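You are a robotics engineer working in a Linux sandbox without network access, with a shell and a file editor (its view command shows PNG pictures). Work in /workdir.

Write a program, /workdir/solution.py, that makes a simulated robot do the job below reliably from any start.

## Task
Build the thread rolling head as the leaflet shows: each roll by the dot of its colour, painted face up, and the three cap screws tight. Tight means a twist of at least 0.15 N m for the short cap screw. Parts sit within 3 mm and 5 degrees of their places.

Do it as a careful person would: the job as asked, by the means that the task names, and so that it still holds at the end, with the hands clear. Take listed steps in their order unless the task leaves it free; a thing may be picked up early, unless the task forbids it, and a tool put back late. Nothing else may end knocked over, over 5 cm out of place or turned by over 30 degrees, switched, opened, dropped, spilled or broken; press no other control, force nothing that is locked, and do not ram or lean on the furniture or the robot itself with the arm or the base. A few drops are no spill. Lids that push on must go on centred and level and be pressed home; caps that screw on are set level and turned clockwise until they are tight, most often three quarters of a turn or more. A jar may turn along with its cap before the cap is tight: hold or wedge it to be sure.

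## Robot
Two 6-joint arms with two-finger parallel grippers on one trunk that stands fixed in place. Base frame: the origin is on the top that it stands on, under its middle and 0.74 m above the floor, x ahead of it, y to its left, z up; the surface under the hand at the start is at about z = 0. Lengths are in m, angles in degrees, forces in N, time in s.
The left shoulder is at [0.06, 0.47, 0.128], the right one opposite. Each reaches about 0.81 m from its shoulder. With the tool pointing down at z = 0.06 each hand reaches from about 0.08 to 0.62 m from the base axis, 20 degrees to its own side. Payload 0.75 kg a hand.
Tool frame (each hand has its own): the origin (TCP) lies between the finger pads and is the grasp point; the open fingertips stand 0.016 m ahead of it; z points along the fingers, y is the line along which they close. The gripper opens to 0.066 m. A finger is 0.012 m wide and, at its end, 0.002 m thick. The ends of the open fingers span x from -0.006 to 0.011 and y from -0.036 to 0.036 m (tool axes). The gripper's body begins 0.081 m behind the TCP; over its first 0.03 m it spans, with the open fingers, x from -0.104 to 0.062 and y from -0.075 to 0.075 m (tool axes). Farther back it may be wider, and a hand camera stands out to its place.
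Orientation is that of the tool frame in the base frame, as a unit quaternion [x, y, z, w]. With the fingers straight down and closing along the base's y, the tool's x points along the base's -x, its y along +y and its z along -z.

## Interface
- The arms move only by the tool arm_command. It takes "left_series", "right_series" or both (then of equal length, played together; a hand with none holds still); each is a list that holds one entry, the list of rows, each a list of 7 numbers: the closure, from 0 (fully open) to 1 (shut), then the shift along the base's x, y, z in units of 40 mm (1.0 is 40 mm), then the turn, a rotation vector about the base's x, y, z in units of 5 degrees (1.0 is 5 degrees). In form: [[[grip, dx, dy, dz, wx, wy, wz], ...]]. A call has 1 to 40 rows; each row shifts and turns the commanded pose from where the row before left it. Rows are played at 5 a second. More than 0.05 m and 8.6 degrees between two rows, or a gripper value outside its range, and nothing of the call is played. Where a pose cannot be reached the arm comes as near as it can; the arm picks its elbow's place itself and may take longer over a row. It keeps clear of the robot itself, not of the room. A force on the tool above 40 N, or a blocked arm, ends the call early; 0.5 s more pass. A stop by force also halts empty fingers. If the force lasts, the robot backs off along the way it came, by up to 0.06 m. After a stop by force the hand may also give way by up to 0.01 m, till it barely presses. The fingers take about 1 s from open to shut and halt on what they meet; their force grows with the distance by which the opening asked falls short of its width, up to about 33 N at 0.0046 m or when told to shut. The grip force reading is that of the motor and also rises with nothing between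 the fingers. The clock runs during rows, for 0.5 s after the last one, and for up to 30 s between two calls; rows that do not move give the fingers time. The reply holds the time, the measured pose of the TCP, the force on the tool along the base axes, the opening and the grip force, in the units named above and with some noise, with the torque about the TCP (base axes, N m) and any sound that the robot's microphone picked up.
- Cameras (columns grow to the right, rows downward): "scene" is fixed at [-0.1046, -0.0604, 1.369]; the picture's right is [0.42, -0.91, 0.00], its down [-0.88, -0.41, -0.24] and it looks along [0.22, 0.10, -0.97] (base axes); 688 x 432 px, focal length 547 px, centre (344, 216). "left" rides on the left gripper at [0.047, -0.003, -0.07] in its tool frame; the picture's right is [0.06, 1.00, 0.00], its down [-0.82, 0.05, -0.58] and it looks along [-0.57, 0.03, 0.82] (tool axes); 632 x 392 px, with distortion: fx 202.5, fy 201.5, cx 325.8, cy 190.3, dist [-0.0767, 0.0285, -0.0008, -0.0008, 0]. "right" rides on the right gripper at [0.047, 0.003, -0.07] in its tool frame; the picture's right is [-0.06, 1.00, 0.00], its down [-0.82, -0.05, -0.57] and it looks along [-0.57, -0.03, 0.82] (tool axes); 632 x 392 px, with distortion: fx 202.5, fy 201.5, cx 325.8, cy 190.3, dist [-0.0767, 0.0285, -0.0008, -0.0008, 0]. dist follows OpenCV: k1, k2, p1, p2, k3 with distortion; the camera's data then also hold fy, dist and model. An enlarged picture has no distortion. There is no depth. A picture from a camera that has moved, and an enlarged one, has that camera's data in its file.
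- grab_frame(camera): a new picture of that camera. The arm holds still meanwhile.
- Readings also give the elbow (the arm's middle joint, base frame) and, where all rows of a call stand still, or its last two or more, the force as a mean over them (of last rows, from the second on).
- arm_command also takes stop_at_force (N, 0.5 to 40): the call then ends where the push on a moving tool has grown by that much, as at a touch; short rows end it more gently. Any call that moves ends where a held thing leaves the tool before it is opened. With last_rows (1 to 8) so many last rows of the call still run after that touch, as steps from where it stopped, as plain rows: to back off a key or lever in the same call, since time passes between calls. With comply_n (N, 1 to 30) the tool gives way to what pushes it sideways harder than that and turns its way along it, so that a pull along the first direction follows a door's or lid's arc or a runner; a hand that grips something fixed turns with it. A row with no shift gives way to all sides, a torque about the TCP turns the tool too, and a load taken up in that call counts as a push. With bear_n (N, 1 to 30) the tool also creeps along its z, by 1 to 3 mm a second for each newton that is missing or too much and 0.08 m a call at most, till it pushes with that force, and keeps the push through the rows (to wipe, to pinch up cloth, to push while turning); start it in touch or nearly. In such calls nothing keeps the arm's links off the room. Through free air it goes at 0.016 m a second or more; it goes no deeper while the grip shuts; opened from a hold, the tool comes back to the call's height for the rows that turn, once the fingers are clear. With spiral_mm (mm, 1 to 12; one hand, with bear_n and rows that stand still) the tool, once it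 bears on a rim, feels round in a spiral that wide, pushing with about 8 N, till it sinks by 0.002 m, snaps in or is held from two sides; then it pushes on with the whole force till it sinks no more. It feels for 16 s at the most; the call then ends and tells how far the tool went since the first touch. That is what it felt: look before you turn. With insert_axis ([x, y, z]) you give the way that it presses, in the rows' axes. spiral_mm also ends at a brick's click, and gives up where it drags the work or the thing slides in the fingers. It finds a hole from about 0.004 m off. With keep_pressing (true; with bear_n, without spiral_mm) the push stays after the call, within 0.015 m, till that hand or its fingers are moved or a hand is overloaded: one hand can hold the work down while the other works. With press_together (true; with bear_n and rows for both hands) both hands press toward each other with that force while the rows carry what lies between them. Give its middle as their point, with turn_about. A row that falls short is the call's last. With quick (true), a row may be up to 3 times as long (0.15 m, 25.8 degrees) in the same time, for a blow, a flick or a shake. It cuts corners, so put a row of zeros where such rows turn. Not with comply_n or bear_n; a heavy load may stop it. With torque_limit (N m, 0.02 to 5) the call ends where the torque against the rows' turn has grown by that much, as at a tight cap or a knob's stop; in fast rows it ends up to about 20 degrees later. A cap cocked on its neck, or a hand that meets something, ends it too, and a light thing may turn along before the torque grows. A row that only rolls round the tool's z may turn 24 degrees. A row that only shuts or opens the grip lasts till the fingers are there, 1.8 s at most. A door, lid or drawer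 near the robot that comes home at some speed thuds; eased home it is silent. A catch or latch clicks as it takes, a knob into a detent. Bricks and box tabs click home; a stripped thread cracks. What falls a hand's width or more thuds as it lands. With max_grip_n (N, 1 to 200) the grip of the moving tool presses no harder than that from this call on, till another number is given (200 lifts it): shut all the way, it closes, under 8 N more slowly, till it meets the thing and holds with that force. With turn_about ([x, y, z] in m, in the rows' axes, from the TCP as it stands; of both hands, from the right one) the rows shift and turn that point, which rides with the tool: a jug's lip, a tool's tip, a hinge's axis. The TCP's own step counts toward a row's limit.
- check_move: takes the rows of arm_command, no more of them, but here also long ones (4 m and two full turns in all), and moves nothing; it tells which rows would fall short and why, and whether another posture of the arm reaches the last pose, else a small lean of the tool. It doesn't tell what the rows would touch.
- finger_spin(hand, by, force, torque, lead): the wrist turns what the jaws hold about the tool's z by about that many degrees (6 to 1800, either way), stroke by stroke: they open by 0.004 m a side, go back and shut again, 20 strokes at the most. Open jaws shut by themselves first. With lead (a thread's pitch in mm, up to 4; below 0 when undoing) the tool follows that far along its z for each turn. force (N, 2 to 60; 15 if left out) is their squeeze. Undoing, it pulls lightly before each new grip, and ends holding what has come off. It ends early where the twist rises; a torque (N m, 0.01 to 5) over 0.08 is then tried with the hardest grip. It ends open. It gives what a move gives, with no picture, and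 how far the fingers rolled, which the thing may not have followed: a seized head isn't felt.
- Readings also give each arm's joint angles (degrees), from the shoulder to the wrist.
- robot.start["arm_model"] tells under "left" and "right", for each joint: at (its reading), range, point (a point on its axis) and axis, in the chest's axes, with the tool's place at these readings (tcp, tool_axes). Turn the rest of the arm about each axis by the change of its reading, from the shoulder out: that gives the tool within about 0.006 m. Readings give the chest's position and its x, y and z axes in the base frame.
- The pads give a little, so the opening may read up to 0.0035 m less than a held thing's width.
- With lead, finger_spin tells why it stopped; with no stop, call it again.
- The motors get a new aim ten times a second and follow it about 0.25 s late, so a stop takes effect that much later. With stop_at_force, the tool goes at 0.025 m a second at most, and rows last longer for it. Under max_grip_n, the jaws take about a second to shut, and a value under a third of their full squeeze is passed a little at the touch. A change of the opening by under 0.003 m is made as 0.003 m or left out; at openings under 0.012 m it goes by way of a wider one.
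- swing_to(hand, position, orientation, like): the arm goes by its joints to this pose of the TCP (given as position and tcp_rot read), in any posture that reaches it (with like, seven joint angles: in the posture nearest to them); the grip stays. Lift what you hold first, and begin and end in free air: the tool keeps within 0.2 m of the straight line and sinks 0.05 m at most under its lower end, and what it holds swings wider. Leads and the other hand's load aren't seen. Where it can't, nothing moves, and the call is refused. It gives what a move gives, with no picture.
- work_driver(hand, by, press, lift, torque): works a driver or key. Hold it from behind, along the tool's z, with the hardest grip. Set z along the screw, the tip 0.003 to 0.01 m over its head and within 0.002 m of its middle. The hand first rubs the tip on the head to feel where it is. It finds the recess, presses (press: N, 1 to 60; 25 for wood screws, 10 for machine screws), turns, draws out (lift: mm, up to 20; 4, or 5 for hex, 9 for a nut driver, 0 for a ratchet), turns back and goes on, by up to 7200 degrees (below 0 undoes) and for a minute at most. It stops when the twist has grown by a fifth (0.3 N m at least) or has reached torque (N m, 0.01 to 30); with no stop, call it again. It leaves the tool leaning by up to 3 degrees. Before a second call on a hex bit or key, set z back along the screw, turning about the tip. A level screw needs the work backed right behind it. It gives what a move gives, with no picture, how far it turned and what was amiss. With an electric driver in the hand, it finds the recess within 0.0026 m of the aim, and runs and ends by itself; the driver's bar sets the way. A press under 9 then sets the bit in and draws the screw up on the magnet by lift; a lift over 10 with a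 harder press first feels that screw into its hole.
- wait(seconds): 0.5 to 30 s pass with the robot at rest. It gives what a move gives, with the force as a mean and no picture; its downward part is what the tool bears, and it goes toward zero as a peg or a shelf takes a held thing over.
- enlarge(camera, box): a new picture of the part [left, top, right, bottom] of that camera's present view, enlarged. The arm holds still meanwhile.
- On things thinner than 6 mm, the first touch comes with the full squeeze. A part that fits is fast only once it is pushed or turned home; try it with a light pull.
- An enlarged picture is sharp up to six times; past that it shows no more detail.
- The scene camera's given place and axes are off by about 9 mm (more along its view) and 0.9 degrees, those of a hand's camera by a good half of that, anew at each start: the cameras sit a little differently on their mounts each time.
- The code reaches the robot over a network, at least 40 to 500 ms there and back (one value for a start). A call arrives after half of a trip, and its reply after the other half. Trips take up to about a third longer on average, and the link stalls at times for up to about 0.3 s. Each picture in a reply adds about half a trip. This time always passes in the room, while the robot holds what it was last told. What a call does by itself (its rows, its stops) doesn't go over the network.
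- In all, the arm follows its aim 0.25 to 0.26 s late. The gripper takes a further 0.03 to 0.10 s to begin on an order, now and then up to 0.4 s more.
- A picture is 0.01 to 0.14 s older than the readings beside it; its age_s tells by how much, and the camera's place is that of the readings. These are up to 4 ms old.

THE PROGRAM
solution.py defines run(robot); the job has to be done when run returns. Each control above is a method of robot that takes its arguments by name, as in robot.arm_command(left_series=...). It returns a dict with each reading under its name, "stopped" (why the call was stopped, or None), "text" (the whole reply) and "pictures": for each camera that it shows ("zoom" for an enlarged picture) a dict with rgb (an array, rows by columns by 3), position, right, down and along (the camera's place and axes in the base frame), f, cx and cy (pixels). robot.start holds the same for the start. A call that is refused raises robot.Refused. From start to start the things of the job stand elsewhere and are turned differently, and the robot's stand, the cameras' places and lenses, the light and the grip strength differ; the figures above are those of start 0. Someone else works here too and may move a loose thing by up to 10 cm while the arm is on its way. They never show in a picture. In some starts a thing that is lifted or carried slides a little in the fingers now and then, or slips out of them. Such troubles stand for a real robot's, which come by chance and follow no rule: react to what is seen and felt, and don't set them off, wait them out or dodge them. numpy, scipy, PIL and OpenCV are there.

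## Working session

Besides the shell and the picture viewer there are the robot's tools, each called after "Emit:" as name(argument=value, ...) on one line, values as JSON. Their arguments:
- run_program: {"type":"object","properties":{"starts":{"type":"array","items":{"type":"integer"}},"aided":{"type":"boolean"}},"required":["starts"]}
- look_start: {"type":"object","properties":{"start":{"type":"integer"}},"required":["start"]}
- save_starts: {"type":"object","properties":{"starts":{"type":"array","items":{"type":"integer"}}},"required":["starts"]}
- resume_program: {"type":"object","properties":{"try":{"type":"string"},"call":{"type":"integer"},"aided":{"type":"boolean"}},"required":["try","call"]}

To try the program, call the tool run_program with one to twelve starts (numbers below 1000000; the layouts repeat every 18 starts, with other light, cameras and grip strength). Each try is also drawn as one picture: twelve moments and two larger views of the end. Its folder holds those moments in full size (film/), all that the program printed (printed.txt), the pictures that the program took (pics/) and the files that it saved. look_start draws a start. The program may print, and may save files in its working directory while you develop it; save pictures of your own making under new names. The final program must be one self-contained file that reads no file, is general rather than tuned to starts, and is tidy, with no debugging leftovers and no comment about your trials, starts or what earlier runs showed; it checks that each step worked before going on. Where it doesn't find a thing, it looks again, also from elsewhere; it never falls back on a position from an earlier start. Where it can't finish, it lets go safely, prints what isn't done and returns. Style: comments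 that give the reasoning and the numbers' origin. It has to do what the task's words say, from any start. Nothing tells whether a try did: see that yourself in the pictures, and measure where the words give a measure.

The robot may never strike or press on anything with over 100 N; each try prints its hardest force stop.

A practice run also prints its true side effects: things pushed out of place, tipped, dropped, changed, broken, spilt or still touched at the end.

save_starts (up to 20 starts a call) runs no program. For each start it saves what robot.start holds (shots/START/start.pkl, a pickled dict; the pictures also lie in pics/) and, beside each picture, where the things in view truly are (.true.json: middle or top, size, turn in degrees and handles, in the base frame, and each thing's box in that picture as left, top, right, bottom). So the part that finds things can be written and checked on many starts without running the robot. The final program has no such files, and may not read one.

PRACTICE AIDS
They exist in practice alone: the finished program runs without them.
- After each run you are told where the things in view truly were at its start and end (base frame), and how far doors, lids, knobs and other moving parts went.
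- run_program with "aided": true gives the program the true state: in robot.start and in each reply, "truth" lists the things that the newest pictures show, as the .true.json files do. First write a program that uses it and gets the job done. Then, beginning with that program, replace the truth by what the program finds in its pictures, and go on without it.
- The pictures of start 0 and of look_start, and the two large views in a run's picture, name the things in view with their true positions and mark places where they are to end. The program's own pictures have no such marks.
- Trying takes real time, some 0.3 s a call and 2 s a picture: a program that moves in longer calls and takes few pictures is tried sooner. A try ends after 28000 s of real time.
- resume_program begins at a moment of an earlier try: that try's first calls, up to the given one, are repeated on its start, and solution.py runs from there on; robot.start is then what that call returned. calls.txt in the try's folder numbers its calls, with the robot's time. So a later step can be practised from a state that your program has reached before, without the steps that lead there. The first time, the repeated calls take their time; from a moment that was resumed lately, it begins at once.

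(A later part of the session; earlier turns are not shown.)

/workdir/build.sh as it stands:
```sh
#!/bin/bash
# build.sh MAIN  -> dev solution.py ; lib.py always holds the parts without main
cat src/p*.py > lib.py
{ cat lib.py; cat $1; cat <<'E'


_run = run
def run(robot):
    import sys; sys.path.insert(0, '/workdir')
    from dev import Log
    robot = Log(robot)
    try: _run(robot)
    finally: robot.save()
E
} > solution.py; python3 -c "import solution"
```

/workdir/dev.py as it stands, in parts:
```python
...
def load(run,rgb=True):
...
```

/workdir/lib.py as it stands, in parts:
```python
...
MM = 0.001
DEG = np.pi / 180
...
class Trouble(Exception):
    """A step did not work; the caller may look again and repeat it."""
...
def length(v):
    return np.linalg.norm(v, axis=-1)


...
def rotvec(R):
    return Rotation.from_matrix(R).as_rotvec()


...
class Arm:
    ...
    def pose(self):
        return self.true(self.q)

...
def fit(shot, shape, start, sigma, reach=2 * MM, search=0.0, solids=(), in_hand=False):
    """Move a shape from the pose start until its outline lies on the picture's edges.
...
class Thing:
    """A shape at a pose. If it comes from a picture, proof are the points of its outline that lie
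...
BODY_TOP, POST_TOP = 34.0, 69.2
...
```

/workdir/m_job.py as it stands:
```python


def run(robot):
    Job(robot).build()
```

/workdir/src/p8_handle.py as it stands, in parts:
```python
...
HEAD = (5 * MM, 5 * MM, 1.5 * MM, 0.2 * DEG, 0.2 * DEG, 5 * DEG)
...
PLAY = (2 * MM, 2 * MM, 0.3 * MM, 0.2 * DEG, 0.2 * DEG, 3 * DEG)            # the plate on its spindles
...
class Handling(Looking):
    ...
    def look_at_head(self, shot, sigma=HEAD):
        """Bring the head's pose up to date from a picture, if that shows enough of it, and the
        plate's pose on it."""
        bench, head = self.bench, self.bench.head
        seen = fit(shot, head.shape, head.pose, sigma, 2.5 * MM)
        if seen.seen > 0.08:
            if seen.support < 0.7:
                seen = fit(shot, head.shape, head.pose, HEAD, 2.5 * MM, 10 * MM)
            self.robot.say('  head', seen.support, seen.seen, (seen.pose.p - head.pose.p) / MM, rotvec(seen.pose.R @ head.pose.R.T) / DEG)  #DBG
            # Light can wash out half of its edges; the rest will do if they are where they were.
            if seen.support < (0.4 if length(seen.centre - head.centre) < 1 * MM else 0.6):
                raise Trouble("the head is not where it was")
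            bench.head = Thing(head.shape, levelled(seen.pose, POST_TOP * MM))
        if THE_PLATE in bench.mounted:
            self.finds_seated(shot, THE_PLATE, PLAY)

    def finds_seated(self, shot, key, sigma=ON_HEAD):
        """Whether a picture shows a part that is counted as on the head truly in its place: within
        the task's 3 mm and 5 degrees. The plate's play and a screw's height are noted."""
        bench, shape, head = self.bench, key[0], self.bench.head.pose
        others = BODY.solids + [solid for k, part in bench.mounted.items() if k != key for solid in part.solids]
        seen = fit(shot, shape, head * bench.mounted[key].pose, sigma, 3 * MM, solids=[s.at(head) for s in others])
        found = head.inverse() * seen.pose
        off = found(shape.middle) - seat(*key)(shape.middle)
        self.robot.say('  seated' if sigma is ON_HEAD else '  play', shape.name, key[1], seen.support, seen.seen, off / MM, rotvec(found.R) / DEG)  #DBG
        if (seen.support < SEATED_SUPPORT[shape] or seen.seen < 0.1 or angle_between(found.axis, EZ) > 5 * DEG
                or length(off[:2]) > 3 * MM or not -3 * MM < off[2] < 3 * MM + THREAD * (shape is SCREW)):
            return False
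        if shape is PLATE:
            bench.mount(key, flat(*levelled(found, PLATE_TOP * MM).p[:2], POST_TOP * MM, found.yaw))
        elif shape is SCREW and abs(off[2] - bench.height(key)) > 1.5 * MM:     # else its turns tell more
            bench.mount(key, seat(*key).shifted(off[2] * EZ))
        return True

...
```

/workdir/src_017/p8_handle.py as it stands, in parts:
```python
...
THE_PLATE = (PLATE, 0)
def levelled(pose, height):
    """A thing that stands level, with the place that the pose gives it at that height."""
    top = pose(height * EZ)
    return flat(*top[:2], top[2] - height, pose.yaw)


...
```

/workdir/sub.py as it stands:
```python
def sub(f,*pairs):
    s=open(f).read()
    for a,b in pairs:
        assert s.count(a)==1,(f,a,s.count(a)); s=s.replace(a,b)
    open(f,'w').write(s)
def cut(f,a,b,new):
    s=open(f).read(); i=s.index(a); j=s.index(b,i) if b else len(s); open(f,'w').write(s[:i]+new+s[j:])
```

Emit:
resume_program(try="023_start19", call=419, aided=true)

```text
start 19: the program crashed; ended at 1124 s after 149 calls; force stops 0; side effects: none; picture: runs/025_start19/film.png
truly, at the start (base frame, m): rolling head body middle [0.201, 0.254, 0.035], turned -133.0 degrees; roll spindle middle [0.347, 0.21, 0.036], turned -94.0 degrees; bronze thrust ring middle [0.373, 0.063, 0.004], turned -23.0 degrees; red thread roll middle [0.136, -0.07, 0.013], turned -174.0 degrees; roll spindle middle [0.344, 0.166, 0.036], turned -94.0 degrees; bronze thrust ring middle [0.278, 0.058, 0.004], turned 90.0 degrees; yellow thread roll middle [0.387, -0.224, 0.013], turned 101.0 degrees; roll spindle middle [0.341, 0.122, 0.036], turned -94.0 degrees; bronze thrust ring middle [0.249, 0.141, 0.004], turned 20.0 degrees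; blue thread roll middle [0.174, 0.02, 0.013], turned -128.0 degrees; front plate middle [0.275, 0.427, 0.011], turned 158.0 degrees; short cap screw middle [0.446, 0.04, 0.005], turned -40.0 degrees; short cap screw middle [0.364, -0.007, 0.005], turned 132.0 degrees; short cap screw middle [0.459, -0.144, 0.005], turned -12.0 degrees; yellow hex key middle [0.313, -0.203, 0.065], turned 4.0 degrees; screw block middle [0.308, -0.137, 0.028], turned -86.0 degrees
truly, at the end (base frame, m): rolling head body middle [0.201, 0.254, 0.035], turned -133.0 degrees; roll spindle middle [0.181, 0.272, 0.052], turned -148.0 degrees; bronze thrust ring middle [0.228, 0.262, 0.038], turned -6.0 degrees; red thread roll middle [0.181, 0.272, 0.056], turned -160.0 degrees; roll spindle middle [0.228, 0.262, 0.052], turned -118.0 degrees; bronze thrust ring middle [0.195, 0.226, 0.038], turned 122.0 degrees; yellow thread roll middle [0.229, 0.262, 0.056], turned 76.0 degrees; roll spindle middle [0.196, 0.226, 0.052], turned -74.0 degrees; bronze thrust ring middle [0.181, 0.272, 0.038], turned -10.0 degrees; blue thread roll middle [0.196, 0.226, 0.056], turned -111.0 degrees; front plate middle [0.194, 0.25, 0.08], turned 107.0 degrees; short cap screw middle [0.234, 0.223, 0.071], turned -75.0 degrees; short cap screw middle [0.158, 0.24, 0.079], turned -75.0 degrees; short cap screw middle [0.211, 0.298, 0.079], turned -16.0 degrees; spindle block middle [0.344, 0.166, 0.011], turned -94.0 degrees; yellow hex key middle [0.313, -0.203, 0.065], turned 4.0 degrees
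Traceback (most recent call last):
  File "solution.py", line 2213, in run
    try: _run(robot)
         ~~~~^^^^^^^
  File "solution.py", line 2204, in run
    job.tighten(key)
    ~~~~~~~~~~~^^^^^
  File "solution.py", line 2091, in tighten
    self.inspect(arm, key)
    ~~~~~~~~~~~~^^^^^^^^^^
  File "solution.py", line 1675, in inspect
    if not self.confirm([self.picture_of_head(arm)]):
           ~~~~~~~~~~~~^^^^^^^^^^^^^^^^^^^^^^^^^^^^^
  File "solution.py", line 1663, in confirm
    self.look_at_head(shot)
    ~~~~~~~~~~~~~~~~~^^^^^^
  File "solution.py", line 1636, in look_at_head
    raise Trouble("the head is not where it was")
<run_path>.Trouble: the head is not where it was
```

```bash
cd /workdir; cut -c1-190 runs/025_start19/say.txt | grep -v trim
```

```text
[3 830s]   head 0.73 0.09 [ 0.1 -0.  -0.5] [ 0. -0.  0.]
[3 830s]   play plate 0 0.73 0.56 [-1.6  0.7  0.1] [0.  0.1 0.1]
[3 830s]   seated screw 0 1.0 0.65 [-0.2  0.1  7.7] [-0.  -0.2  0. ]
[4 831s] tighten 0 left 0.0 height 7.73
[8 840s]     down [-0.1 -0.1 -0.1] [-55.4  -4.4 119.7   3.4  66.6   2.4]
[13 856s]   stroke 6.62 10.7 5.0 [-0.2  0.2  0.1]
[18 874s]   stroke 5.52 10.7 4.0 [-0.6  0.3  1.2]
[23 892s]   stroke 4.42 10.7 2.0 [ 1.4 -1.   1.1]
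[30 915s]   stroke 3.31 10.7 4.0 [ 0.3 -0.   0.1]
[37 937s]   stroke 2.21 10.7 3.0 [ 0.7 -0.4  0.1]
[43 957s]   stroke 1.11 10.5 3.0 [ 0.4 -0.1  1.1]
[50 975s]   stroke 0.6 10.7 -3.0 [-0.2  0.1  0.4]
[105 1057s]   pull 17 [7, 9, 11, 18, 20, 22] 0.7 [ 0.1 -1.  -0.5] 22.6 [(71, -69.0)]
[111 1066s]   pull 3 [8, 16, 17] 0.9 [ 0.1  0.7 -0.1] 22.1 [(71, -70.0)]
[118 1077s]   pull 4 [9, 16, 17, 13] 1.0 [ 0.3 -0.2  0. ] 22.6 [(71, -71.0)]
[123 1084s]   pull 2 [13, 17] 0.7 [-0.  -0.5  0. ] 22.7 [(71, -72.0)]
[130 1095s]   pull 4 [5, 18, 18, 17] 0.9 [-0.1  0.7 -0.2] 23.0 [(71, -73.0)]
[137 1106s]   pull 3 [12, 18, 18] 0.7 [-0.2  0.3 -0.1] 23.1 [(71, -74.0)]
[143 1114s]   pull 3 [14, 22, 20] 0.9 [-0.2 -1.1 -0.2] 23.0 [(71, -75.0)]
[149 1123s]   head 0.5 0.1 [-1.5  1.7  0. ] [ 0.  0. -0.]
```

```bash
cd /workdir; cat pv.py; python3 pv.py runs/025_start19 v/a.png 3 149 2>&1 | tail -3; python3 - <<'E'
import pickle,numpy as np
lg,_=pickle.load(open('runs/025_start19/log.pkl','rb'))
for i in range(50,145):
    n,kw,r,tag=lg[i]
    if n!='arm_command': continue
    T=r['truth']; S=min([t for t in T if 'cap screw' in t['name']],key=lambda t:np.linalg.norm(np.array(t['centre'][:2])-r['left_position'][:2]))
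    print(f"{i}:{r['left_joint angles'][6]:.0f}/{r['left_torque'][2]*100:.0f}/{r['left_gripper_width']*1e3:.1f}/{S['yaw']:.0f}",end='  ')
E
```

```text
# pv.py RUN out idx... : the program's pictures at these call numbers with the fits drawn
import sys; from viz import *
run=sys.argv[1]; idx=[int(x) for x in sys.argv[3:]]
lg,notes,ps=load(run,False); F={i:k for i,a,k in notes if a[0]=='fits'}; ims=[]; L=[]
for i in idx:
    p=min(ps,key=lambda p:abs(p['i']-i)); im=(255*(cv2.imread(p['file'])/255)**.7).astype('u1')
    for px,g in F.get(p['i'],{}).get('fits',[]):
        for (x,y),k in zip(px,g): cv2.circle(im,(int(x*8+.5),int(y*8+.5)),8,(0,255,255) if k>.5 else (0,0,255),-1,cv2.LINE_AA,3)
    ims.append(im); L.append(p['i'])
sheet(ims,sys.argv[2],cols=2 if len(ims)<=4 else 3,scale=.9 if len(ims)<=4 else .66,labels=L)
50:10/-3/10.7/169  51:10/5/22.8/168  52:28/3/22.8/168  53:29/0/11.7/168  54:22/3/11.7/162  55:17/3/11.7/157  56:10/2/11.7/151  57:5/0/11.7/146  58:-1/-2/11.6/143  59:-7/1/10.7/149  60:-13/2/10.7/143  61:-19/4/10.7/138  62:-25/5/10.7/132  63:-31/2/10.7/126  64:-37/6/10.7/120  65:-43/7/10.7/114  66:-49/0/10.7/108  67:-55/3/10.7/102  68:-61/5/10.7/97  69:-67/1/10.7/90  70:-73/0/10.7/85  71:-79/5/10.7/78  72:-85/2/10.7/72  73:-91/-2/10.7/66  74:-97/4/10.7/61  75:-103/2/10.7/55  76:-109/3/10.7/49  77:-115/1/10.7/43  78:-121/3/10.7/37  79:-126/1/10.7/31  80:-133/1/10.7/25  81:-139/-2/10.7/19  82:-145/-1/10.7/13  83:-151/1/10.7/7  84:-157/2/10.7/1  85:-157/1/22.8/1  86:40/-4/22.8/1  87:40/0/22.8/1  88:40/-3/11.7/1  89:34/1/11.7/-4  90:28/-1/10.7/5  91:23/4/10.7/0  92:17/-3/10.7/-6  93:10/-2/10.7/-12  94:5/5/10.7/-18  95:-2/3/10.7/-24  96:-8/6/10.7/-30  97:-14/0/10.7/-36  98:-19/6/10.7/-41  99:-25/2/10.7/-47  100:-31/7/10.7/-53  101:-36/9/10.7/-58  102:-42/11/10.7/-62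  103:-48/18/10.9/-66  104:-53/20/11.1/-68  105:-59/22/11.4/-69  106:-60/3/22.4/-69  107:-44/1/22.4/-69  108:-43/2/10.9/-69  109:-49/8/10.7/-69  110:-54/16/11.1/-69  111:-60/17/11.6/-70  112:-61/4/22.4/-70  113:-44/0/22.4/-70  114:-44/-2/10.9/-70  115:-48/9/10.7/-70  116:-54/16/10.9/-70  117:-60/17/11.2/-71  118:-66/13/11.7/-71  119:-67/0/22.8/-71  120:-50/2/22.8/-71  121:-49/-2/10.5/-71  122:-54/13/10.9/-72  123:-59/17/11.2/-72  124:-61/-5/23.1/-72  125:-44/0/23.1/-72  126:-43/-7/10.9/-72  127:-49/5/10.7/-72  128:-54/18/10.9/-72  129:-60/18/11.1/-73  130:-66/17/11.6/-73  131:-67/1/22.8/-73  132:-49/1/22.8/-73  133:-49/2/22.8/-73  134:-49/-3/10.9/-73  135:-54/12/10.9/-73  136:-59/18/11.1/-74  137:-66/18/11.6/-74  138:-67/0/22.6/-74  139:-50/3/22.6/-74  140:-49/-3/10.9/-74  141:-54/14/10.7/-74  142:-60/22/11.1/-75  143:-65/20/11.6/-75  144:-66/3/18.5/-75  
```

View /workdir/v/a.png

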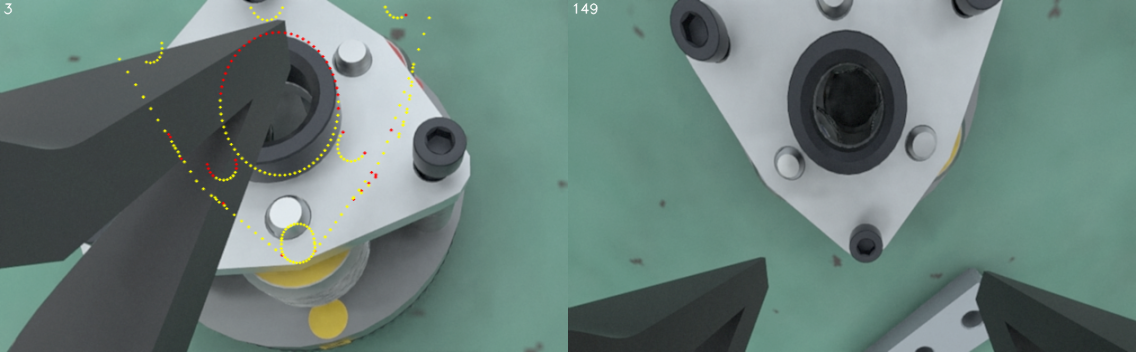

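```bash
cd /workdir; python3 - <<'E'
from sub import *
cut('src/p8_handle.py','''        seen = fit(shot, head.shape, head.pose, sigma, 2.5 * MM)
        if seen.seen > 0.08:''','''    def finds_seated''','''        seen, there = fit(shot, head.shape, head.pose, sigma, 2.5 * MM), True
        if seen.seen > 0.08:
            if seen.support < 0.7:
                seen = fit(shot, head.shape, head.pose, HEAD, 2.5 * MM, 10 * MM)
            self.robot.say('  head', seen.support, seen.seen, (seen.pose.p - head.pose.p) / MM, rotvec(seen.pose.R @ head.pose.R.T) / DEG)  #DBG
            # Light can wash out half of its edges; the rest will do if they are where they were.
            there = seen.support >= (0.4 if length(seen.centre - head.centre) < 1 * MM else 0.6)
            if there:
                bench.head = Thing(head.shape, levelled(seen.pose, POST_TOP * MM))
        # The plate hides most of the body, but it vouches for it if it is seen in its place.
        if not (THE_PLATE in bench.mounted and self.finds_seated(shot, THE_PLATE, PLAY) or there):
            raise Trouble("the head is not where it was")

''')
E
./build.sh m_job.py
```

```text
(no output)
```

Emit:
run_program(starts=[44,45,46,47,48,49,50,51,52,53,54,59], aided=true)

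```text
start 44: the program ran to its end; ended at 1573 s after 795 calls; force stops 0; side effects: none; picture: runs/026_start44/film.png
truly, at the start (base frame, m): rolling head body middle [0.375, 0.054, 0.035], turned 117.0 degrees; roll spindle middle [0.282, 0.311, 0.036], turned -74.0 degrees; bronze thrust ring middle [0.17, 0.026, 0.004], turned -39.0 degrees; red thread roll middle [0.142, -0.052, 0.013], turned 137.0 degrees; roll spindle middle [0.294, 0.268, 0.036], turned -74.0 degrees; bronze thrust ring middle [0.367, 0.278, 0.004], turned 151.0 degrees; yellow thread roll middle [0.278, -0.246, 0.013], turned 97.0 degrees; roll spindle middle [0.306, 0.226, 0.036], turned -74.0 degrees; bronze thrust ring middle [0.429, 0.236, 0.004], turned 63.0 degrees; blue thread roll middle [0.239, 0.0, 0.013], turned -63.0 degrees; front plate middle [0.446, 0.388, 0.011], turned -162.0 degrees; short cap screw middle [0.244, -0.078, 0.005], turned -128.0 degrees; short cap screw middle [0.462, -0.103, 0.005], turned 150.0 degrees; short cap screw middle [0.293, -0.155, 0.005], turned 155.0 degrees; yellow hex key middle [0.37, -0.196, 0.065], turned 0.0 degrees; leaflet middle [0.603, 0.058, 0.133], turned -91.0 degrees
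truly, at the end (base frame, m): rolling head body middle [0.386, 0.094, 0.035], turned 100.0 degrees; roll spindle middle [0.413, 0.098, 0.052], turned -140.0 degrees; bronze thrust ring middle [0.376, 0.067, 0.038], turned 1.0 degrees; red thread roll middle [0.413, 0.098, 0.056], turned -123.0 degrees; roll spindle middle [0.368, 0.115, 0.052], turned -171.0 degrees; bronze thrust ring middle [0.368, 0.115, 0.038], turned 70.0 degrees; yellow thread roll middle [0.376, 0.068, 0.056], turned 167.0 degrees; roll spindle middle [0.376, 0.068, 0.052], turned -82.0 degrees; bronze thrust ring middle [0.413, 0.098, 0.038], turned 28.0 degrees; blue thread roll middle [0.368, 0.115, 0.056], turned 7.0 degrees; front plate middle [0.378, 0.093, 0.08], turned 100.0 degrees; short cap screw middle [0.401, 0.136, 0.071], turned 7.0 degrees; short cap screw middle [0.341, 0.086, 0.071], turned -126.0 degrees; short cap screw middle [0.415, 0.059, 0.071], turned -113.0 degrees; spindle block middle [0.294, 0.268, 0.011], turned -74.0 degrees; yellow hex key middle [0.37, -0.196, 0.065], turned 0.0 degrees
Trouble: the fingers missed the screw
The head is built and its screws are tight.

start 45: the program ran to its end; ended at 1598 s after 1120 calls; force stops 0; side effects: none; picture: runs/026_start45/film.png
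truly, at the start (base frame, m): rolling head body middle [0.261, -0.01, 0.035], turned -81.0 degrees; bronze thrust ring middle [0.269, 0.146, 0.004], turned -113.0 degrees; red thread roll middle [0.309, -0.315, 0.013], turned 10.0 degrees; roll spindle middle [0.39, 0.127, 0.036], turned -108.0 degrees; bronze thrust ring middle [0.401, 0.362, 0.004], turned -9.0 degrees; yellow thread roll middle [0.101, -0.27, 0.013], turned -14.0 degrees; roll spindle middle [0.376, 0.085, 0.036], turned -108.0 degrees; bronze thrust ring middle [0.237, 0.402, 0.004], turned 147.0 degrees; blue thread roll middle [0.154, 0.018, 0.013], turned -98.0 degrees; front plate middle [0.053, 0.312, 0.011], turned -86.0 degrees; short cap screw middle [0.202, -0.109, 0.005], turned -166.0 degrees; short cap screw middle [0.36, -0.122, 0.005], turned 149.0 degrees; short cap screw middle [0.314, -0.228, 0.005], turned -73.0 degrees; yellow hex key middle [0.423, -0.161, 0.065], turned 1.0 degrees; spindle block middle [0.39, 0.127, 0.011], turned -108.0 degrees; screw block middle [0.421, -0.095, 0.028], turned -89.0 degrees
truly, at the end (base frame, m): rolling head body middle [0.261, -0.011, 0.035], turned -81.0 degrees; bronze thrust ring middle [0.271, 0.016, 0.038], turned -87.0 degrees; red thread roll middle [0.234, -0.015, 0.056], turned 64.0 degrees; bronze thrust ring middle [0.233, -0.015, 0.038], turned -49.0 degrees; roll spindle middle [0.271, 0.015, 0.052], turned -67.0 degrees; bronze thrust ring middle [0.279, -0.032, 0.038], turned -128.0 degrees; blue thread roll middle [0.279, -0.033, 0.056], turned 152.0 degrees; front plate middle [0.257, -0.005, 0.08], turned 38.0 degrees; short cap screw middle [0.245, -0.053, 0.079], turned -25.0 degrees; short cap screw middle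 [0.232, 0.024, 0.079], turned 39.0 degrees; short cap screw middle [0.309, -0.005, 0.079], turned 28.0 degrees; yellow hex key middle [0.423, -0.161, 0.065], turned 1.0 degrees; job card middle [0.61, -0.42, 0.0], turned -85.0 degrees
Trouble: the fingers missed the screw
Trouble: the screw is not seated on the head
Trouble: no screw is to be seen
Trouble: no screw is to be seen
Trouble: no screw is to be seen
Trouble: the screw is not where it was
Trouble: no screw is to be seen
Trouble: the screw is not where it was
Trouble: no screw is to be seen
Not done: screw 1 is not on; screw 1 is not tight; screw 2 is not tight; screw 3 is not tight

start 46: the program ran to its end; ended at 1718 s after 843 calls; force stops 0; side effects: none; picture: runs/026_start46/film.png
truly, at the start (base frame, m): rolling head body middle [0.256, 0.09, 0.035], turned -70.0 degrees; roll spindle middle [0.463, 0.148, 0.036], turned -81.0 degrees; bronze thrust ring middle [0.16, 0.231, 0.004], turned 30.0 degrees; red thread roll middle [0.138, 0.0, 0.013], turned -10.0 degrees; roll spindle middle [0.47, 0.105, 0.036], turned -81.0 degrees; bronze thrust ring middle [0.277, 0.217, 0.004], turned -98.0 degrees; yellow thread roll middle [0.212, -0.259, 0.013], turned 74.0 degrees; roll spindle middle [0.477, 0.061, 0.036], turned -81.0 degrees; bronze thrust ring middle [0.209, 0.451, 0.004], turned 10.0 degrees; blue thread roll middle [0.251, -0.105, 0.013], turned 119.0 degrees; front plate middle [0.414, 0.38, 0.011], turned -24.0 degrees; short cap screw middle [0.36, 0.076, 0.005], turned 82.0 degrees; short cap screw middle [0.306, -0.204, 0.005], turned 58.0 degrees; short cap screw middle [0.229, -0.171, 0.005], turned 15.0 degrees; yellow hex key middle [0.37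, -0.196, 0.065], turned 0.0 degrees; spindle block middle [0.47, 0.105, 0.011], turned -81.0 degrees
truly, at the end (base frame, m): rolling head body middle [0.256, 0.09, 0.035], turned -70.0 degrees; roll spindle middle [0.23, 0.08, 0.052], turned -114.0 degrees; red thread roll middle [0.23, 0.08, 0.056], turned -51.0 degrees; roll spindle middle [0.278, 0.072, 0.052], turned -145.0 degrees; bronze thrust ring middle [0.23, 0.08, 0.038], turned -110.0 degrees; yellow thread roll middle [0.262, 0.118, 0.056], turned 18.0 degrees; roll spindle middle [0.262, 0.117, 0.052], turned -130.0 degrees; bronze thrust ring middle [0.278, 0.072, 0.038], turned -15.0 degrees; blue thread roll middle [0.278, 0.072, 0.056], turned -1.0 degrees; front plate middle [0.251, 0.094, 0.08], turned 50.0 degrees; short cap screw middle [0.222, 0.119, 0.071], turned -43.0 degrees; short cap screw middle [0.299, 0.105, 0.071], turned -95.0 degrees; short cap screw middle [0.249, 0.046, 0.071], turned -77.0 degrees; yellow hex key middle [0.37, -0.196, 0.065], turned 0.0 degrees
Trouble: the fingers missed the blue roll
Trouble: the screw was not in the fingers as it had been taken
The head is built and its screws are tight.

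start 47: the program ran to its end; ended at 1828 s after 917 calls; force stops 0; side effects: none; picture: runs/026_start47/film.png
truly, at the start (base frame, m): rolling head body middle [0.152, 0.111, 0.035], turned -46.0 degrees; roll spindle middle [0.318, 0.212, 0.036], turned -104.0 degrees; bronze thrust ring middle [0.428, 0.149, 0.004], turned 122.0 degrees; red thread roll middle [0.201, -0.193, 0.013], turned 98.0 degrees; roll spindle middle [0.308, 0.169, 0.036], turned -104.0 degrees; bronze thrust ring middle [0.425, 0.212, 0.004], turned -22.0 degrees; yellow thread roll middle [0.259, -0.1, 0.013], turned -81.0 degrees; roll spindle middle [0.297, 0.126, 0.036], turned -104.0 degrees; bronze thrust ring middle [0.409, 0.077, 0.004], turned 125.0 degrees; blue thread roll middle [0.174, -0.06, 0.013], turned 3.0 degrees; front plate middle [0.259, 0.38, 0.011], turned -130.0 degrees; short cap screw middle [0.312, -0.021, 0.005], turned -29.0 degrees; short cap screw middle [0.448, -0.06, 0.005], turned -29.0 degrees; short cap screw middle [0.204, -0.117, 0.005], turned 37.0 degrees; yellow hex key middle [0.37, -0.196, 0.065], turned 0.0 degrees; screw block middle [0.37, -0.13, 0.028], turned -90.0 degrees
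truly, at the end (base frame, m): rolling head body middle [0.18, 0.117, 0.035], turned -42.0 degrees; roll spindle middle [0.161, 0.096, 0.052], turned -102.0 degrees; bronze thrust ring middle [0.172, 0.143, 0.038], turned 155.0 degrees; red thread roll middle [0.161, 0.096, 0.056], turned 115.0 degrees; roll spindle middle [0.171, 0.143, 0.052], turned 168.0 degrees; bronze thrust ring middle [0.161, 0.096, 0.038], turned -58.0 degrees; yellow thread roll middle [0.171, 0.143, 0.056], turned -95.0 degrees; roll spindle middle [0.207, 0.11, 0.052], turned -147.0 degrees; bronze thrust ring middle [0.207, 0.11, 0.038], turned 69.0 degrees; blue thread roll middle [0.207, 0.11, 0.056], turned 6.0 degrees; front plate middle [0.182, 0.109, 0.08], turned -163.0 degrees; short cap screw middle [0.194, 0.074, 0.071], turned -20.0 degrees; short cap screw middle [0.21, 0.15, 0.071], turned -58.0 degrees; short cap screw middle [0.136, 0.126, 0.071], turned 29.0 degrees; yellow hex key middle [0.37, -0.196, 0.065], turned 0.0 degrees; spindle block middle [0.308, 0.169, 0.011], turned -104.0 degrees
Trouble: the left arm was stopped: stopped in row 7 (left hand): the held thing left the tool; the commanded pose is now the measured one
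Trouble: the left arm was stopped: stopped in row 8 (left hand): the held thing left the tool; the commanded pose is now the measured one
Trouble: the screw is stuck above its seat
The head is built and its screws are tight.

start 48: the program ran to its end; ended at 1692 s after 912 calls; force stops 0; side effects: none; picture: runs/026_start48/film.png
truly, at the start (base frame, m): rolling head body middle [0.265, 0.076, 0.035], turned -99.0 degrees; roll spindle middle [0.456, 0.184, 0.036], turned -103.0 degrees; bronze thrust ring middle [0.181, 0.408, 0.004], turned 22.0 degrees; red thread roll middle [0.164, -0.057, 0.013], turned 27.0 degrees; roll spindle middle [0.446, 0.141, 0.036], turned -103.0 degrees; bronze thrust ring middle [0.324, 0.183, 0.004], turned 11.0 degrees; yellow thread roll middle [0.281, -0.24, 0.013], turned -24.0 degrees; roll spindle middle [0.436, 0.098, 0.036], turned -103.0 degrees; bronze thrust ring middle [0.362, 0.314, 0.004], turned 72.0 degrees; blue thread roll middle [0.16, 0.034, 0.013], turned 80.0 degrees; front plate middle [0.51, 0.387, 0.011], turned 51.0 degrees; short cap screw middle [0.448, -0.004, 0.005], turned -66.0 degrees; short cap screw middle [0.387, -0.1, 0.019], turned -94.0 degrees; short cap screw middle [0.461, -0.156, 0.005], turned -143.0 degrees; yellow hex key middle [0.381, -0.188, 0.065], turned -4.0 degrees; spindle block middle [0.446, 0.141, 0.011], turned -103.0 degrees
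truly, at the end (base frame, m): rolling head body middle [0.265, 0.075, 0.035], turned -100.0 degrees; roll spindle middle [0.238, 0.08, 0.052], turned -131.0 degrees; bronze thrust ring middle [0.275, 0.049, 0.038], turned -18.0 degrees; red thread roll middle [0.238, 0.08, 0.056], turned 94.0 degrees; roll spindle middle [0.283, 0.097, 0.052], turned -85.0 degrees; bronze thrust ring middle [0.238, 0.08, 0.038], turned -13.0 degrees; yellow thread roll middle [0.283, 0.097, 0.056], turned -63.0 degrees; roll spindle middle [0.275, 0.049, 0.052], turned -72.0 degrees; bronze thrust ring middle [0.283, 0.097, 0.038], turned 32.0 degrees; blue thread roll middle [0.275, 0.049, 0.056], turned 99.0 degrees; front plate middle [0.263, 0.082, 0.08], turned 20.0 degrees; short cap screw middle [0.25, 0.118, 0.071], turned -74.0 degrees; short cap screw middle [0.236, 0.041, 0.071], turned -12.0 degrees; short cap screw middle [0.309, 0.067, 0.071], turned -53.0 degrees; yellow hex key middle [0.381, -0.188, 0.065], turned -4.0 degrees
Trouble: the left arm was stopped: stopped in row 5 (left hand): the held thing left the tool; the commanded pose is now the measured one
Trouble: the left arm was stopped: stopped in row 9 (left hand): the held thing left the tool; the commanded pose is now the measured one
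Trouble: the screw catches on its way down
The head is built and its screws are tight.

start 49: the program ran to its end; ended at 1654 s after 854 calls; force stops 0; side effects: none; picture: runs/026_start49/film.png
truly, at the start (base frame, m): rolling head body middle [0.244, 0.087, 0.035], turned -97.0 degrees; bronze thrust ring middle [0.229, 0.393, 0.004], turned -173.0 degrees; red thread roll middle [0.189, -0.104, 0.013], turned 158.0 degrees; roll spindle middle [0.433, 0.215, 0.036], turned -112.0 degrees; bronze thrust ring middle [0.368, 0.075, 0.004], turned -85.0 degrees; yellow thread roll middle [0.237, -0.221, 0.013], turned 57.0 degrees; roll spindle middle [0.416, 0.174, 0.036], turned -112.0 degrees; bronze thrust ring middle [0.281, 0.263, 0.004], turned 76.0 degrees; blue thread roll middle [0.226, -0.024, 0.013], turned -75.0 degrees; front plate middle [0.295, 0.52, 0.011], turned 21.0 degrees; short cap screw middle [0.462, -0.071, 0.005], turned -4.0 degrees; short cap screw middle [0.432, -0.017, 0.005], turned 94.0 degrees; short cap screw middle [0.448, -0.24, 0.005], turned -10.0 degrees; yellow hex key middle [0.35, -0.201, 0.065], turned -2.0 degrees; spindle block middle [0.433, 0.215, 0.011], turned -112.0 degrees; screw block middle [0.352, -0.135, 0.028], turned -92.0 degrees
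truly, at the end (base frame, m): rolling head body middle [0.249, 0.089, 0.035], turned -97.0 degrees; roll spindle middle [0.266, 0.11, 0.052], turned -142.0 degrees; bronze thrust ring middle [0.26, 0.063, 0.038], turned 74.0 degrees; red thread roll middle [0.221, 0.092, 0.056], turned 172.0 degrees; roll spindle middle [0.221, 0.092, 0.052], turned 173.0 degrees; bronze thrust ring middle [0.266, 0.111, 0.038], turned -93.0 degrees; yellow thread roll middle [0.266, 0.11, 0.056], turned 106.0 degrees; roll spindle middle [0.259, 0.062, 0.052], turned 118.0 degrees; bronze thrust ring middle [0.221, 0.092, 0.038], turned 39.0 degrees; blue thread roll middle [0.259, 0.062, 0.056], turned 26.0 degrees; front plate middle [0.245, 0.094, 0.08], turned 23.0 degrees; short cap screw middle [0.294, 0.083, 0.071], turned -124.0 degrees; short cap screw middle [0.232, 0.13, 0.071], turned -133.0 degrees; short cap screw middle [0.222, 0.053, 0.071], turned -75.0 degrees; yellow hex key middle [0.35, -0.201, 0.065], turned -2.0 degrees; spindle block middle [0.433, 0.215, 0.011], turned -112.0 degrees
Trouble: the right arm was stopped: stopped in row 4 (right hand): the held thing left the tool; the commanded pose is now the measured one
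The head is built and its screws are tight.

start 50: the program ran to its end; ended at 853 s after 569 calls; force stops 0; side effects: none; picture: runs/026_start50/film.png
truly, at the start (base frame, m): rolling head body middle [0.266, 0.051, 0.035], turned -91.0 degrees; roll spindle middle [0.329, 0.248, 0.036], turned -92.0 degrees; bronze thrust ring middle [0.176, 0.256, 0.004], turned -154.0 degrees; red thread roll middle [0.254, -0.145, 0.013], turned -64.0 degrees; roll spindle middle [0.328, 0.204, 0.036], turned -92.0 degrees; bronze thrust ring middle [0.092, 0.289, 0.004], turned 24.0 degrees; yellow thread roll middle [0.148, -0.1, 0.013], turned 147.0 degrees; roll spindle middle [0.326, 0.16, 0.036], turned -92.0 degrees; bronze thrust ring middle [0.264, 0.347, 0.004], turned -11.0 degrees; blue thread roll middle [0.229, -0.056, 0.013], turned 126.0 degrees; front plate middle [0.386, 0.374, 0.011], turned -180.0 degrees; short cap screw middle [0.426, 0.126, 0.005], turned 2.0 degrees; short cap screw middle [0.38, 0.028, 0.005], turned -27.0 degrees; short cap screw middle [0.493, -0.022, 0.005], turned -12.0 degrees; yellow hex key middle [0.37, -0.196, 0.065], turned 0.0 degrees; screw block middle [0.37, -0.13, 0.028], turned -90.0 degrees
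truly, at the end (base frame, m): rolling head body middle [0.266, 0.051, 0.035], turned -91.0 degrees; roll spindle middle [0.238, 0.052, 0.052], turned -121.0 degrees; bronze thrust ring middle [0.28, 0.075, 0.038], turned -156.0 degrees; red thread roll middle [0.238, 0.052, 0.056], turned -49.0 degrees; roll spindle middle [0.28, 0.026, 0.052], turned -31.0 degrees; yellow thread roll middle [0.243, 0.26, 0.017], turned -90.0 degrees; roll spindle middle [0.28, 0.075, 0.052], turned -61.0 degrees; bronze thrust ring middle [0.238, 0.051, 0.038], turned -41.0 degrees; blue thread roll middle [0.28, 0.027, 0.056], turned 66.0 degrees; front plate middle [0.386, 0.374, 0.011], turned -180.0 degrees; short cap screw middle [0.426, 0.126, 0.005], turned 2.0 degrees; short cap screw middle [0.38, 0.028, 0.005], turned -27.0 degrees; short cap screw middle [0.493, -0.022, 0.005], turned -12.0 degrees; yellow hex key middle [0.37, -0.196, 0.065], turned 0.0 degrees; spindle block middle [0.328, 0.204, 0.011], turned -92.0 degrees
Trouble: the head is not where it was
Trouble: the head is not where it was
Trouble: the head is not where it was
Trouble: the head is not where it was
Trouble: the head is not where it was
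Trouble: the head is not where it was
Trouble: the head is not where it was
Trouble: the head is not where it was
Trouble: the head is not where it was
Not done: yellow roll 3 is not on; plate 1 is not on; screw 1 is not on; screw 2 is not on; screw 3 is not on; screw 1 is not tight; screw 2 is not tight; screw 3 is not tight

start 51: the program ran to its end; ended at 1861 s after 945 calls; force stops 0; side effects: none; picture: runs/026_start51/film.png
truly, at the start (base frame, m): rolling head body middle [0.213, 0.103, 0.035], turned 104.0 degrees; roll spindle middle [0.359, 0.157, 0.036], turned -108.0 degrees; bronze thrust ring middle [0.458, -0.025, 0.004], turned 22.0 degrees; red thread roll middle [0.186, -0.065, 0.013], turned -2.0 degrees; roll spindle middle [0.346, 0.115, 0.036], turned -108.0 degrees; bronze thrust ring middle [0.274, 0.362, 0.004], turned -119.0 degrees; yellow thread roll middle [0.138, -0.161, 0.013], turned 13.0 degrees; roll spindle middle [0.332, 0.073, 0.036], turned -108.0 degrees; bronze thrust ring middle [0.508, 0.177, 0.004], turned -38.0 degrees; blue thread roll middle [0.305, -0.051, 0.013], turned -73.0 degrees; front plate middle [0.402, 0.4, 0.011], turned -49.0 degrees; short cap screw middle [0.391, 0.002, 0.005], turned -149.0 degrees; short cap screw middle [0.209, -0.135, 0.005], turned -60.0 degrees; short cap screw middle [0.37, -0.152, 0.019], turned -90.0 degrees; yellow hex key middle [0.37, -0.196, 0.065], turned 0.0 degrees; spindle block middle [0.346, 0.115, 0.011], turned -108.0 degrees
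truly, at the end (base frame, m): rolling head body middle [0.213, 0.104, 0.035], turned 104.0 degrees; roll spindle middle [0.194, 0.123, 0.052], turned 149.0 degrees; bronze thrust ring middle [0.194, 0.123, 0.038], turned 23.0 degrees; red thread roll middle [0.24, 0.11, 0.056], turned -63.0 degrees; roll spindle middle [0.206, 0.076, 0.052], turned -83.0 degrees; bronze thrust ring middle [0.241, 0.11, 0.038], turned -150.0 degrees; yellow thread roll middle [0.206, 0.077, 0.056], turned -2.0 degrees; roll spindle middle [0.241, 0.11, 0.052], turned -121.0 degrees; bronze thrust ring middle [0.206, 0.077, 0.038], turned -114.0 degrees; blue thread roll middle [0.194, 0.123, 0.056], turned -60.0 degrees; front plate middle [0.219, 0.097, 0.08], turned -136.0 degrees; short cap screw middle [0.225, 0.147, 0.071], turned -45.0 degrees; short cap screw middle [0.17, 0.092, 0.071], turned -92.0 degrees; short cap screw middle [0.245, 0.071, 0.071], turned 44.0 degrees; yellow hex key middle [0.37, -0.196, 0.065], turned 0.0 degrees
Trouble: the spindle has slipped out of the fingers
Trouble: the fingers missed the red roll
Trouble: the left arm was stopped: stopped in row 13 (left hand): the held thing left the tool; the commanded pose is now the measured one
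The head is built and its screws are tight.

start 52: the program ran to its end; ended at 1354 s after 711 calls; force stops 0; side effects: none; picture: runs/026_start52/film.png
truly, at the start (base frame, m): rolling head body middle [0.253, 0.062, 0.035], turned -92.0 degrees; roll spindle middle [0.451, 0.126, 0.036], turned -93.0 degrees; bronze thrust ring middle [0.246, 0.297, 0.004], turned -21.0 degrees; red thread roll middle [0.17, -0.054, 0.013], turned 114.0 degrees; roll spindle middle [0.448, 0.082, 0.036], turned -93.0 degrees; bronze thrust ring middle [0.249, 0.176, 0.004], turned -135.0 degrees; yellow thread roll middle [0.398, -0.29, 0.013], turned -146.0 degrees; roll spindle middle [0.445, 0.038, 0.036], turned -93.0 degrees; bronze thrust ring middle [0.137, 0.342, 0.004], turned 47.0 degrees; blue thread roll middle [0.269, -0.045, 0.013], turned -77.0 degrees; front plate middle [0.402, 0.282, 0.011], turned -168.0 degrees; short cap screw middle [0.357, 0.004, 0.005], turned 156.0 degrees; short cap screw middle [0.442, -0.043, 0.005], turned 44.0 degrees; short cap screw middle [0.205, -0.113, 0.005], turned -138.0 degrees; yellow hex key middle [0.37, -0.196, 0.065], turned 0.0 degrees; spindle block middle [0.448, 0.082, 0.011], turned -93.0 degrees
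truly, at the end (base frame, m): rolling head body middle [0.253, 0.062, 0.035], turned -93.0 degrees; roll spindle middle [0.225, 0.063, 0.052], turned 175.0 degrees; bronze thrust ring middle [0.225, 0.063, 0.038], turned -39.0 degrees; red thread roll middle [0.225, 0.063, 0.056], turned -172.0 degrees; roll spindle middle [0.266, 0.037, 0.052], turned 177.0 degrees; bronze thrust ring middle [0.268, 0.085, 0.038], turned -138.0 degrees; yellow thread roll middle [0.268, 0.085, 0.056], turned -148.0 degrees; roll spindle middle [0.268, 0.085, 0.052], turned -93.0 degrees; blue thread roll middle [0.266, 0.037, 0.056], turned -19.0 degrees; front plate middle [0.249, 0.056, 0.08], turned 147.0 degrees; short cap screw middle [0.228, 0.024, 0.071], turned -39.0 degrees; short cap screw middle [0.298, 0.059, 0.071], turned -93.0 degrees; short cap screw middle [0.233, 0.102, 0.071], turned -64.0 degrees; yellow hex key middle [0.37, -0.196, 0.065], turned 0.0 degrees
The head is built and its screws are tight.

start 53: the program ran to its end; ended at 1916 s after 1116 calls; force stops 0; side effects: none; picture: runs/026_start53/film.png
truly, at the start (base frame, m): rolling head body middle [0.265, 0.064, 0.035], turned 101.0 degrees; roll spindle middle [0.408, 0.21, 0.036], turned -88.0 degrees; bronze thrust ring middle [0.216, 0.287, 0.004], turned -48.0 degrees; red thread roll middle [0.188, -0.134, 0.013], turned -5.0 degrees; roll spindle middle [0.409, 0.166, 0.036], turned -88.0 degrees; bronze thrust ring middle [0.245, 0.184, 0.004], turned -121.0 degrees; yellow thread roll middle [0.245, -0.191, 0.013], turned -175.0 degrees; roll spindle middle [0.41, 0.122, 0.036], turned -88.0 degrees; bronze thrust ring middle [0.307, 0.386, 0.004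], turned 88.0 degrees; blue thread roll middle [0.223, -0.044, 0.013], turned -124.0 degrees; front plate middle [0.314, 0.488, 0.011], turned -33.0 degrees; short cap screw middle [0.385, 0.024, 0.005], turned 85.0 degrees; short cap screw middle [0.471, -0.116, 0.005], turned 21.0 degrees; short cap screw middle [0.457, -0.161, 0.005], turned -64.0 degrees; yellow hex key middle [0.37, -0.196, 0.065], turned 0.0 degrees; screw block middle [0.37, -0.13, 0.028], turned -90.0 degrees
truly, at the end (base frame, m): rolling head body middle [0.269, 0.07, 0.035], turned 105.0 degrees; roll spindle middle [0.262, 0.043, 0.052], turned -76.0 degrees; bronze thrust ring middle [0.249, 0.089, 0.038], turned -107.0 degrees; red thread roll middle [0.296, 0.077, 0.056], turned 39.0 degrees; roll spindle middle [0.249, 0.089, 0.052], turned -164.0 degrees; bronze thrust ring middle [0.262, 0.043, 0.038], turned -107.0 degrees; yellow thread roll middle [0.262, 0.043, 0.056], turned -159.0 degrees; roll spindle middle [0.296, 0.077, 0.052], turned -120.0 degrees; bronze thrust ring middle [0.296, 0.077, 0.038], turned 71.0 degrees; blue thread roll middle [0.25, 0.089, 0.056], turned -36.0 degrees; front plate middle [0.275, 0.064, 0.08], turned -135.0 degrees; short cap screw middle [0.301, 0.038, 0.071], turned 25.0 degrees; short cap screw middle [0.28, 0.113, 0.071], turned -107.0 degrees; short cap screw middle [0.226, 0.058, 0.071], turned -106.0 degrees; yellow hex key middle [0.37, -0.196, 0.065], turned 0.0 degrees; spindle block middle [0.409, 0.166, 0.011], turned -88.0 degrees
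Trouble: the fingers missed the blue roll
Trouble: the fingers missed the screw
Trouble: the screw is stuck above its seat
Trouble: the screw is stuck above its seat
Trouble: the left arm was stopped: stopped in row 35 (left hand): the held thing left the tool; the commanded pose is now the measured one
Trouble: the fingers missed the screw
The head is built and its screws are tight.

start 54: the program ran to its end; ended at 1362 s after 728 calls; force stops 0; side effects: none; picture: runs/026_start54/film.png
truly, at the start (base frame, m): rolling head body middle [0.316, 0.064, 0.035], turned -87.0 degrees; roll spindle middle [0.425, 0.147, 0.036], turned -51.0 degrees; bronze thrust ring middle [0.194, 0.411, 0.004], turned -166.0 degrees; red thread roll middle [0.209, -0.097, 0.013], turned 80.0 degrees; roll spindle middle [0.452, 0.113, 0.036], turned -51.0 degrees; bronze thrust ring middle [0.491, 0.362, 0.004], turned -26.0 degrees; yellow thread roll middle [0.102, -0.143, 0.013], turned 123.0 degrees; roll spindle middle [0.48, 0.078, 0.036], turned -51.0 degrees; bronze thrust ring middle [0.33, 0.168, 0.004], turned 162.0 degrees; blue thread roll middle [0.329, -0.054, 0.013], turned 168.0 degrees; front plate middle [0.349, 0.452, 0.011], turned -18.0 degrees; short cap screw middle [0.411, -0.061, 0.019], turned -71.0 degrees; short cap screw middle [0.426, -0.103, 0.019], turned -71.0 degrees; short cap screw middle [0.333, -0.179, 0.005], turned -47.0 degrees; yellow hex key middle [0.454, -0.187, 0.065], turned 19.0 degrees; spindle block middle [0.452, 0.113, 0.011], turned -51.0 degrees
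truly, at the end (base frame, m): rolling head body middle [0.316, 0.064, 0.035], turned -87.0 degrees; roll spindle middle [0.288, 0.062, 0.052], turned -72.0 degrees; bronze thrust ring middle [0.332, 0.041, 0.038], turned 91.0 degrees; red thread roll middle [0.289, 0.062, 0.056], turned 112.0 degrees; roll spindle middle [0.331, 0.041, 0.052], turned -115.0 degrees; yellow thread roll middle [0.329, 0.089, 0.056], turned 66.0 degrees; roll spindle middle [0.329, 0.089, 0.052], turned -55.0 degrees; bronze thrust ring middle [0.329, 0.089, 0.038], turned 163.0 degrees; blue thread roll middle [0.332, 0.041, 0.056], turned -143.0 degrees; front plate middle [0.312, 0.07, 0.08], turned 33.0 degrees; short cap screw middle [0.296, 0.024, 0.071], turned -105.0 degrees; short cap screw middle [0.361, 0.067, 0.071], turned -93.0 degrees; short cap screw middle [0.291, 0.102, 0.071], turned -126.0 degrees; yellow hex key middle [0.454, -0.187, 0.065], turned 19.0 degrees
The head is built and its screws are tight.

start 59: the program ran to its end; ended at 1760 s after 984 calls; force stops 0; side effects: none; picture: runs/026_start59/film.png
truly, at the start (base frame, m): rolling head body middle [0.161, 0.07, 0.035], turned 108.0 degrees; roll spindle middle [0.316, 0.196, 0.036], turned -94.0 degrees; bronze thrust ring middle [0.191, 0.366, 0.004], turned 0.0 degrees; red thread roll middle [0.203, -0.224, 0.013], turned -138.0 degrees; roll spindle middle [0.313, 0.152, 0.036], turned -94.0 degrees; bronze thrust ring middle [0.128, 0.179, 0.004], turned 148.0 degrees; yellow thread roll middle [0.16, -0.345, 0.013], turned 2.0 degrees; roll spindle middle [0.309, 0.108, 0.036], turned -94.0 degrees; bronze thrust ring middle [0.38, -0.057, 0.004], turned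 -176.0 degrees; blue thread roll middle [0.282, 0.006, 0.013], turned -125.0 degrees; front plate middle [0.356, 0.382, 0.011], turned -117.0 degrees; short cap screw middle [0.263, -0.059, 0.005], turned 49.0 degrees; short cap screw middle [0.362, -0.009, 0.005], turned -36.0 degrees; short cap screw middle [0.378, -0.151, 0.005], turned 114.0 degrees; yellow hex key middle [0.32, -0.246, 0.065], turned 0.0 degrees; spindle block middle [0.313, 0.152, 0.011], turned -94.0 degrees
truly, at the end (base frame, m): rolling head body middle [0.189, 0.088, 0.035], turned 109.0 degrees; roll spindle middle [0.216, 0.097, 0.052], turned -133.0 degrees; bronze thrust ring middle [0.168, 0.106, 0.038], turned 108.0 degrees; red thread roll middle [0.216, 0.097, 0.056], turned -72.0 degrees; roll spindle middle [0.184, 0.06, 0.052], turned -73.0 degrees; yellow thread roll middle [0.184, 0.06, 0.056], turned -114.0 degrees; roll spindle middle [0.168, 0.106, 0.052], turned -161.0 degrees; bronze thrust ring middle [0.184, 0.061, 0.038], turned -158.0 degrees; blue thread roll middle [0.168, 0.106, 0.056], turned -31.0 degrees; front plate middle [0.196, 0.082, 0.08], turned -131.0 degrees; short cap screw middle [0.223, 0.058, 0.071], turned -73.0 degrees; short cap screw middle [0.198, 0.132, 0.071], turned -32.0 degrees; short cap screw middle [0.146, 0.073, 0.071], turned -72.0 degrees; yellow hex key middle [0.32, -0.246, 0.065], turned 0.0 degrees; screw block middle [0.32, -0.18, 0.028], turned -90.0 degrees; job card middle [0.61, -0.42, 0.0], turned -85.0 degrees
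Trouble: the left arm was stopped: stopped in row 1 (left hand): the held thing left the tool; the commanded pose is now the measured one
Trouble: the left arm was stopped: stopped in row 33 (left hand): the held thing left the tool; the commanded pose is now the measured one
The head is built and its screws are tight.
```

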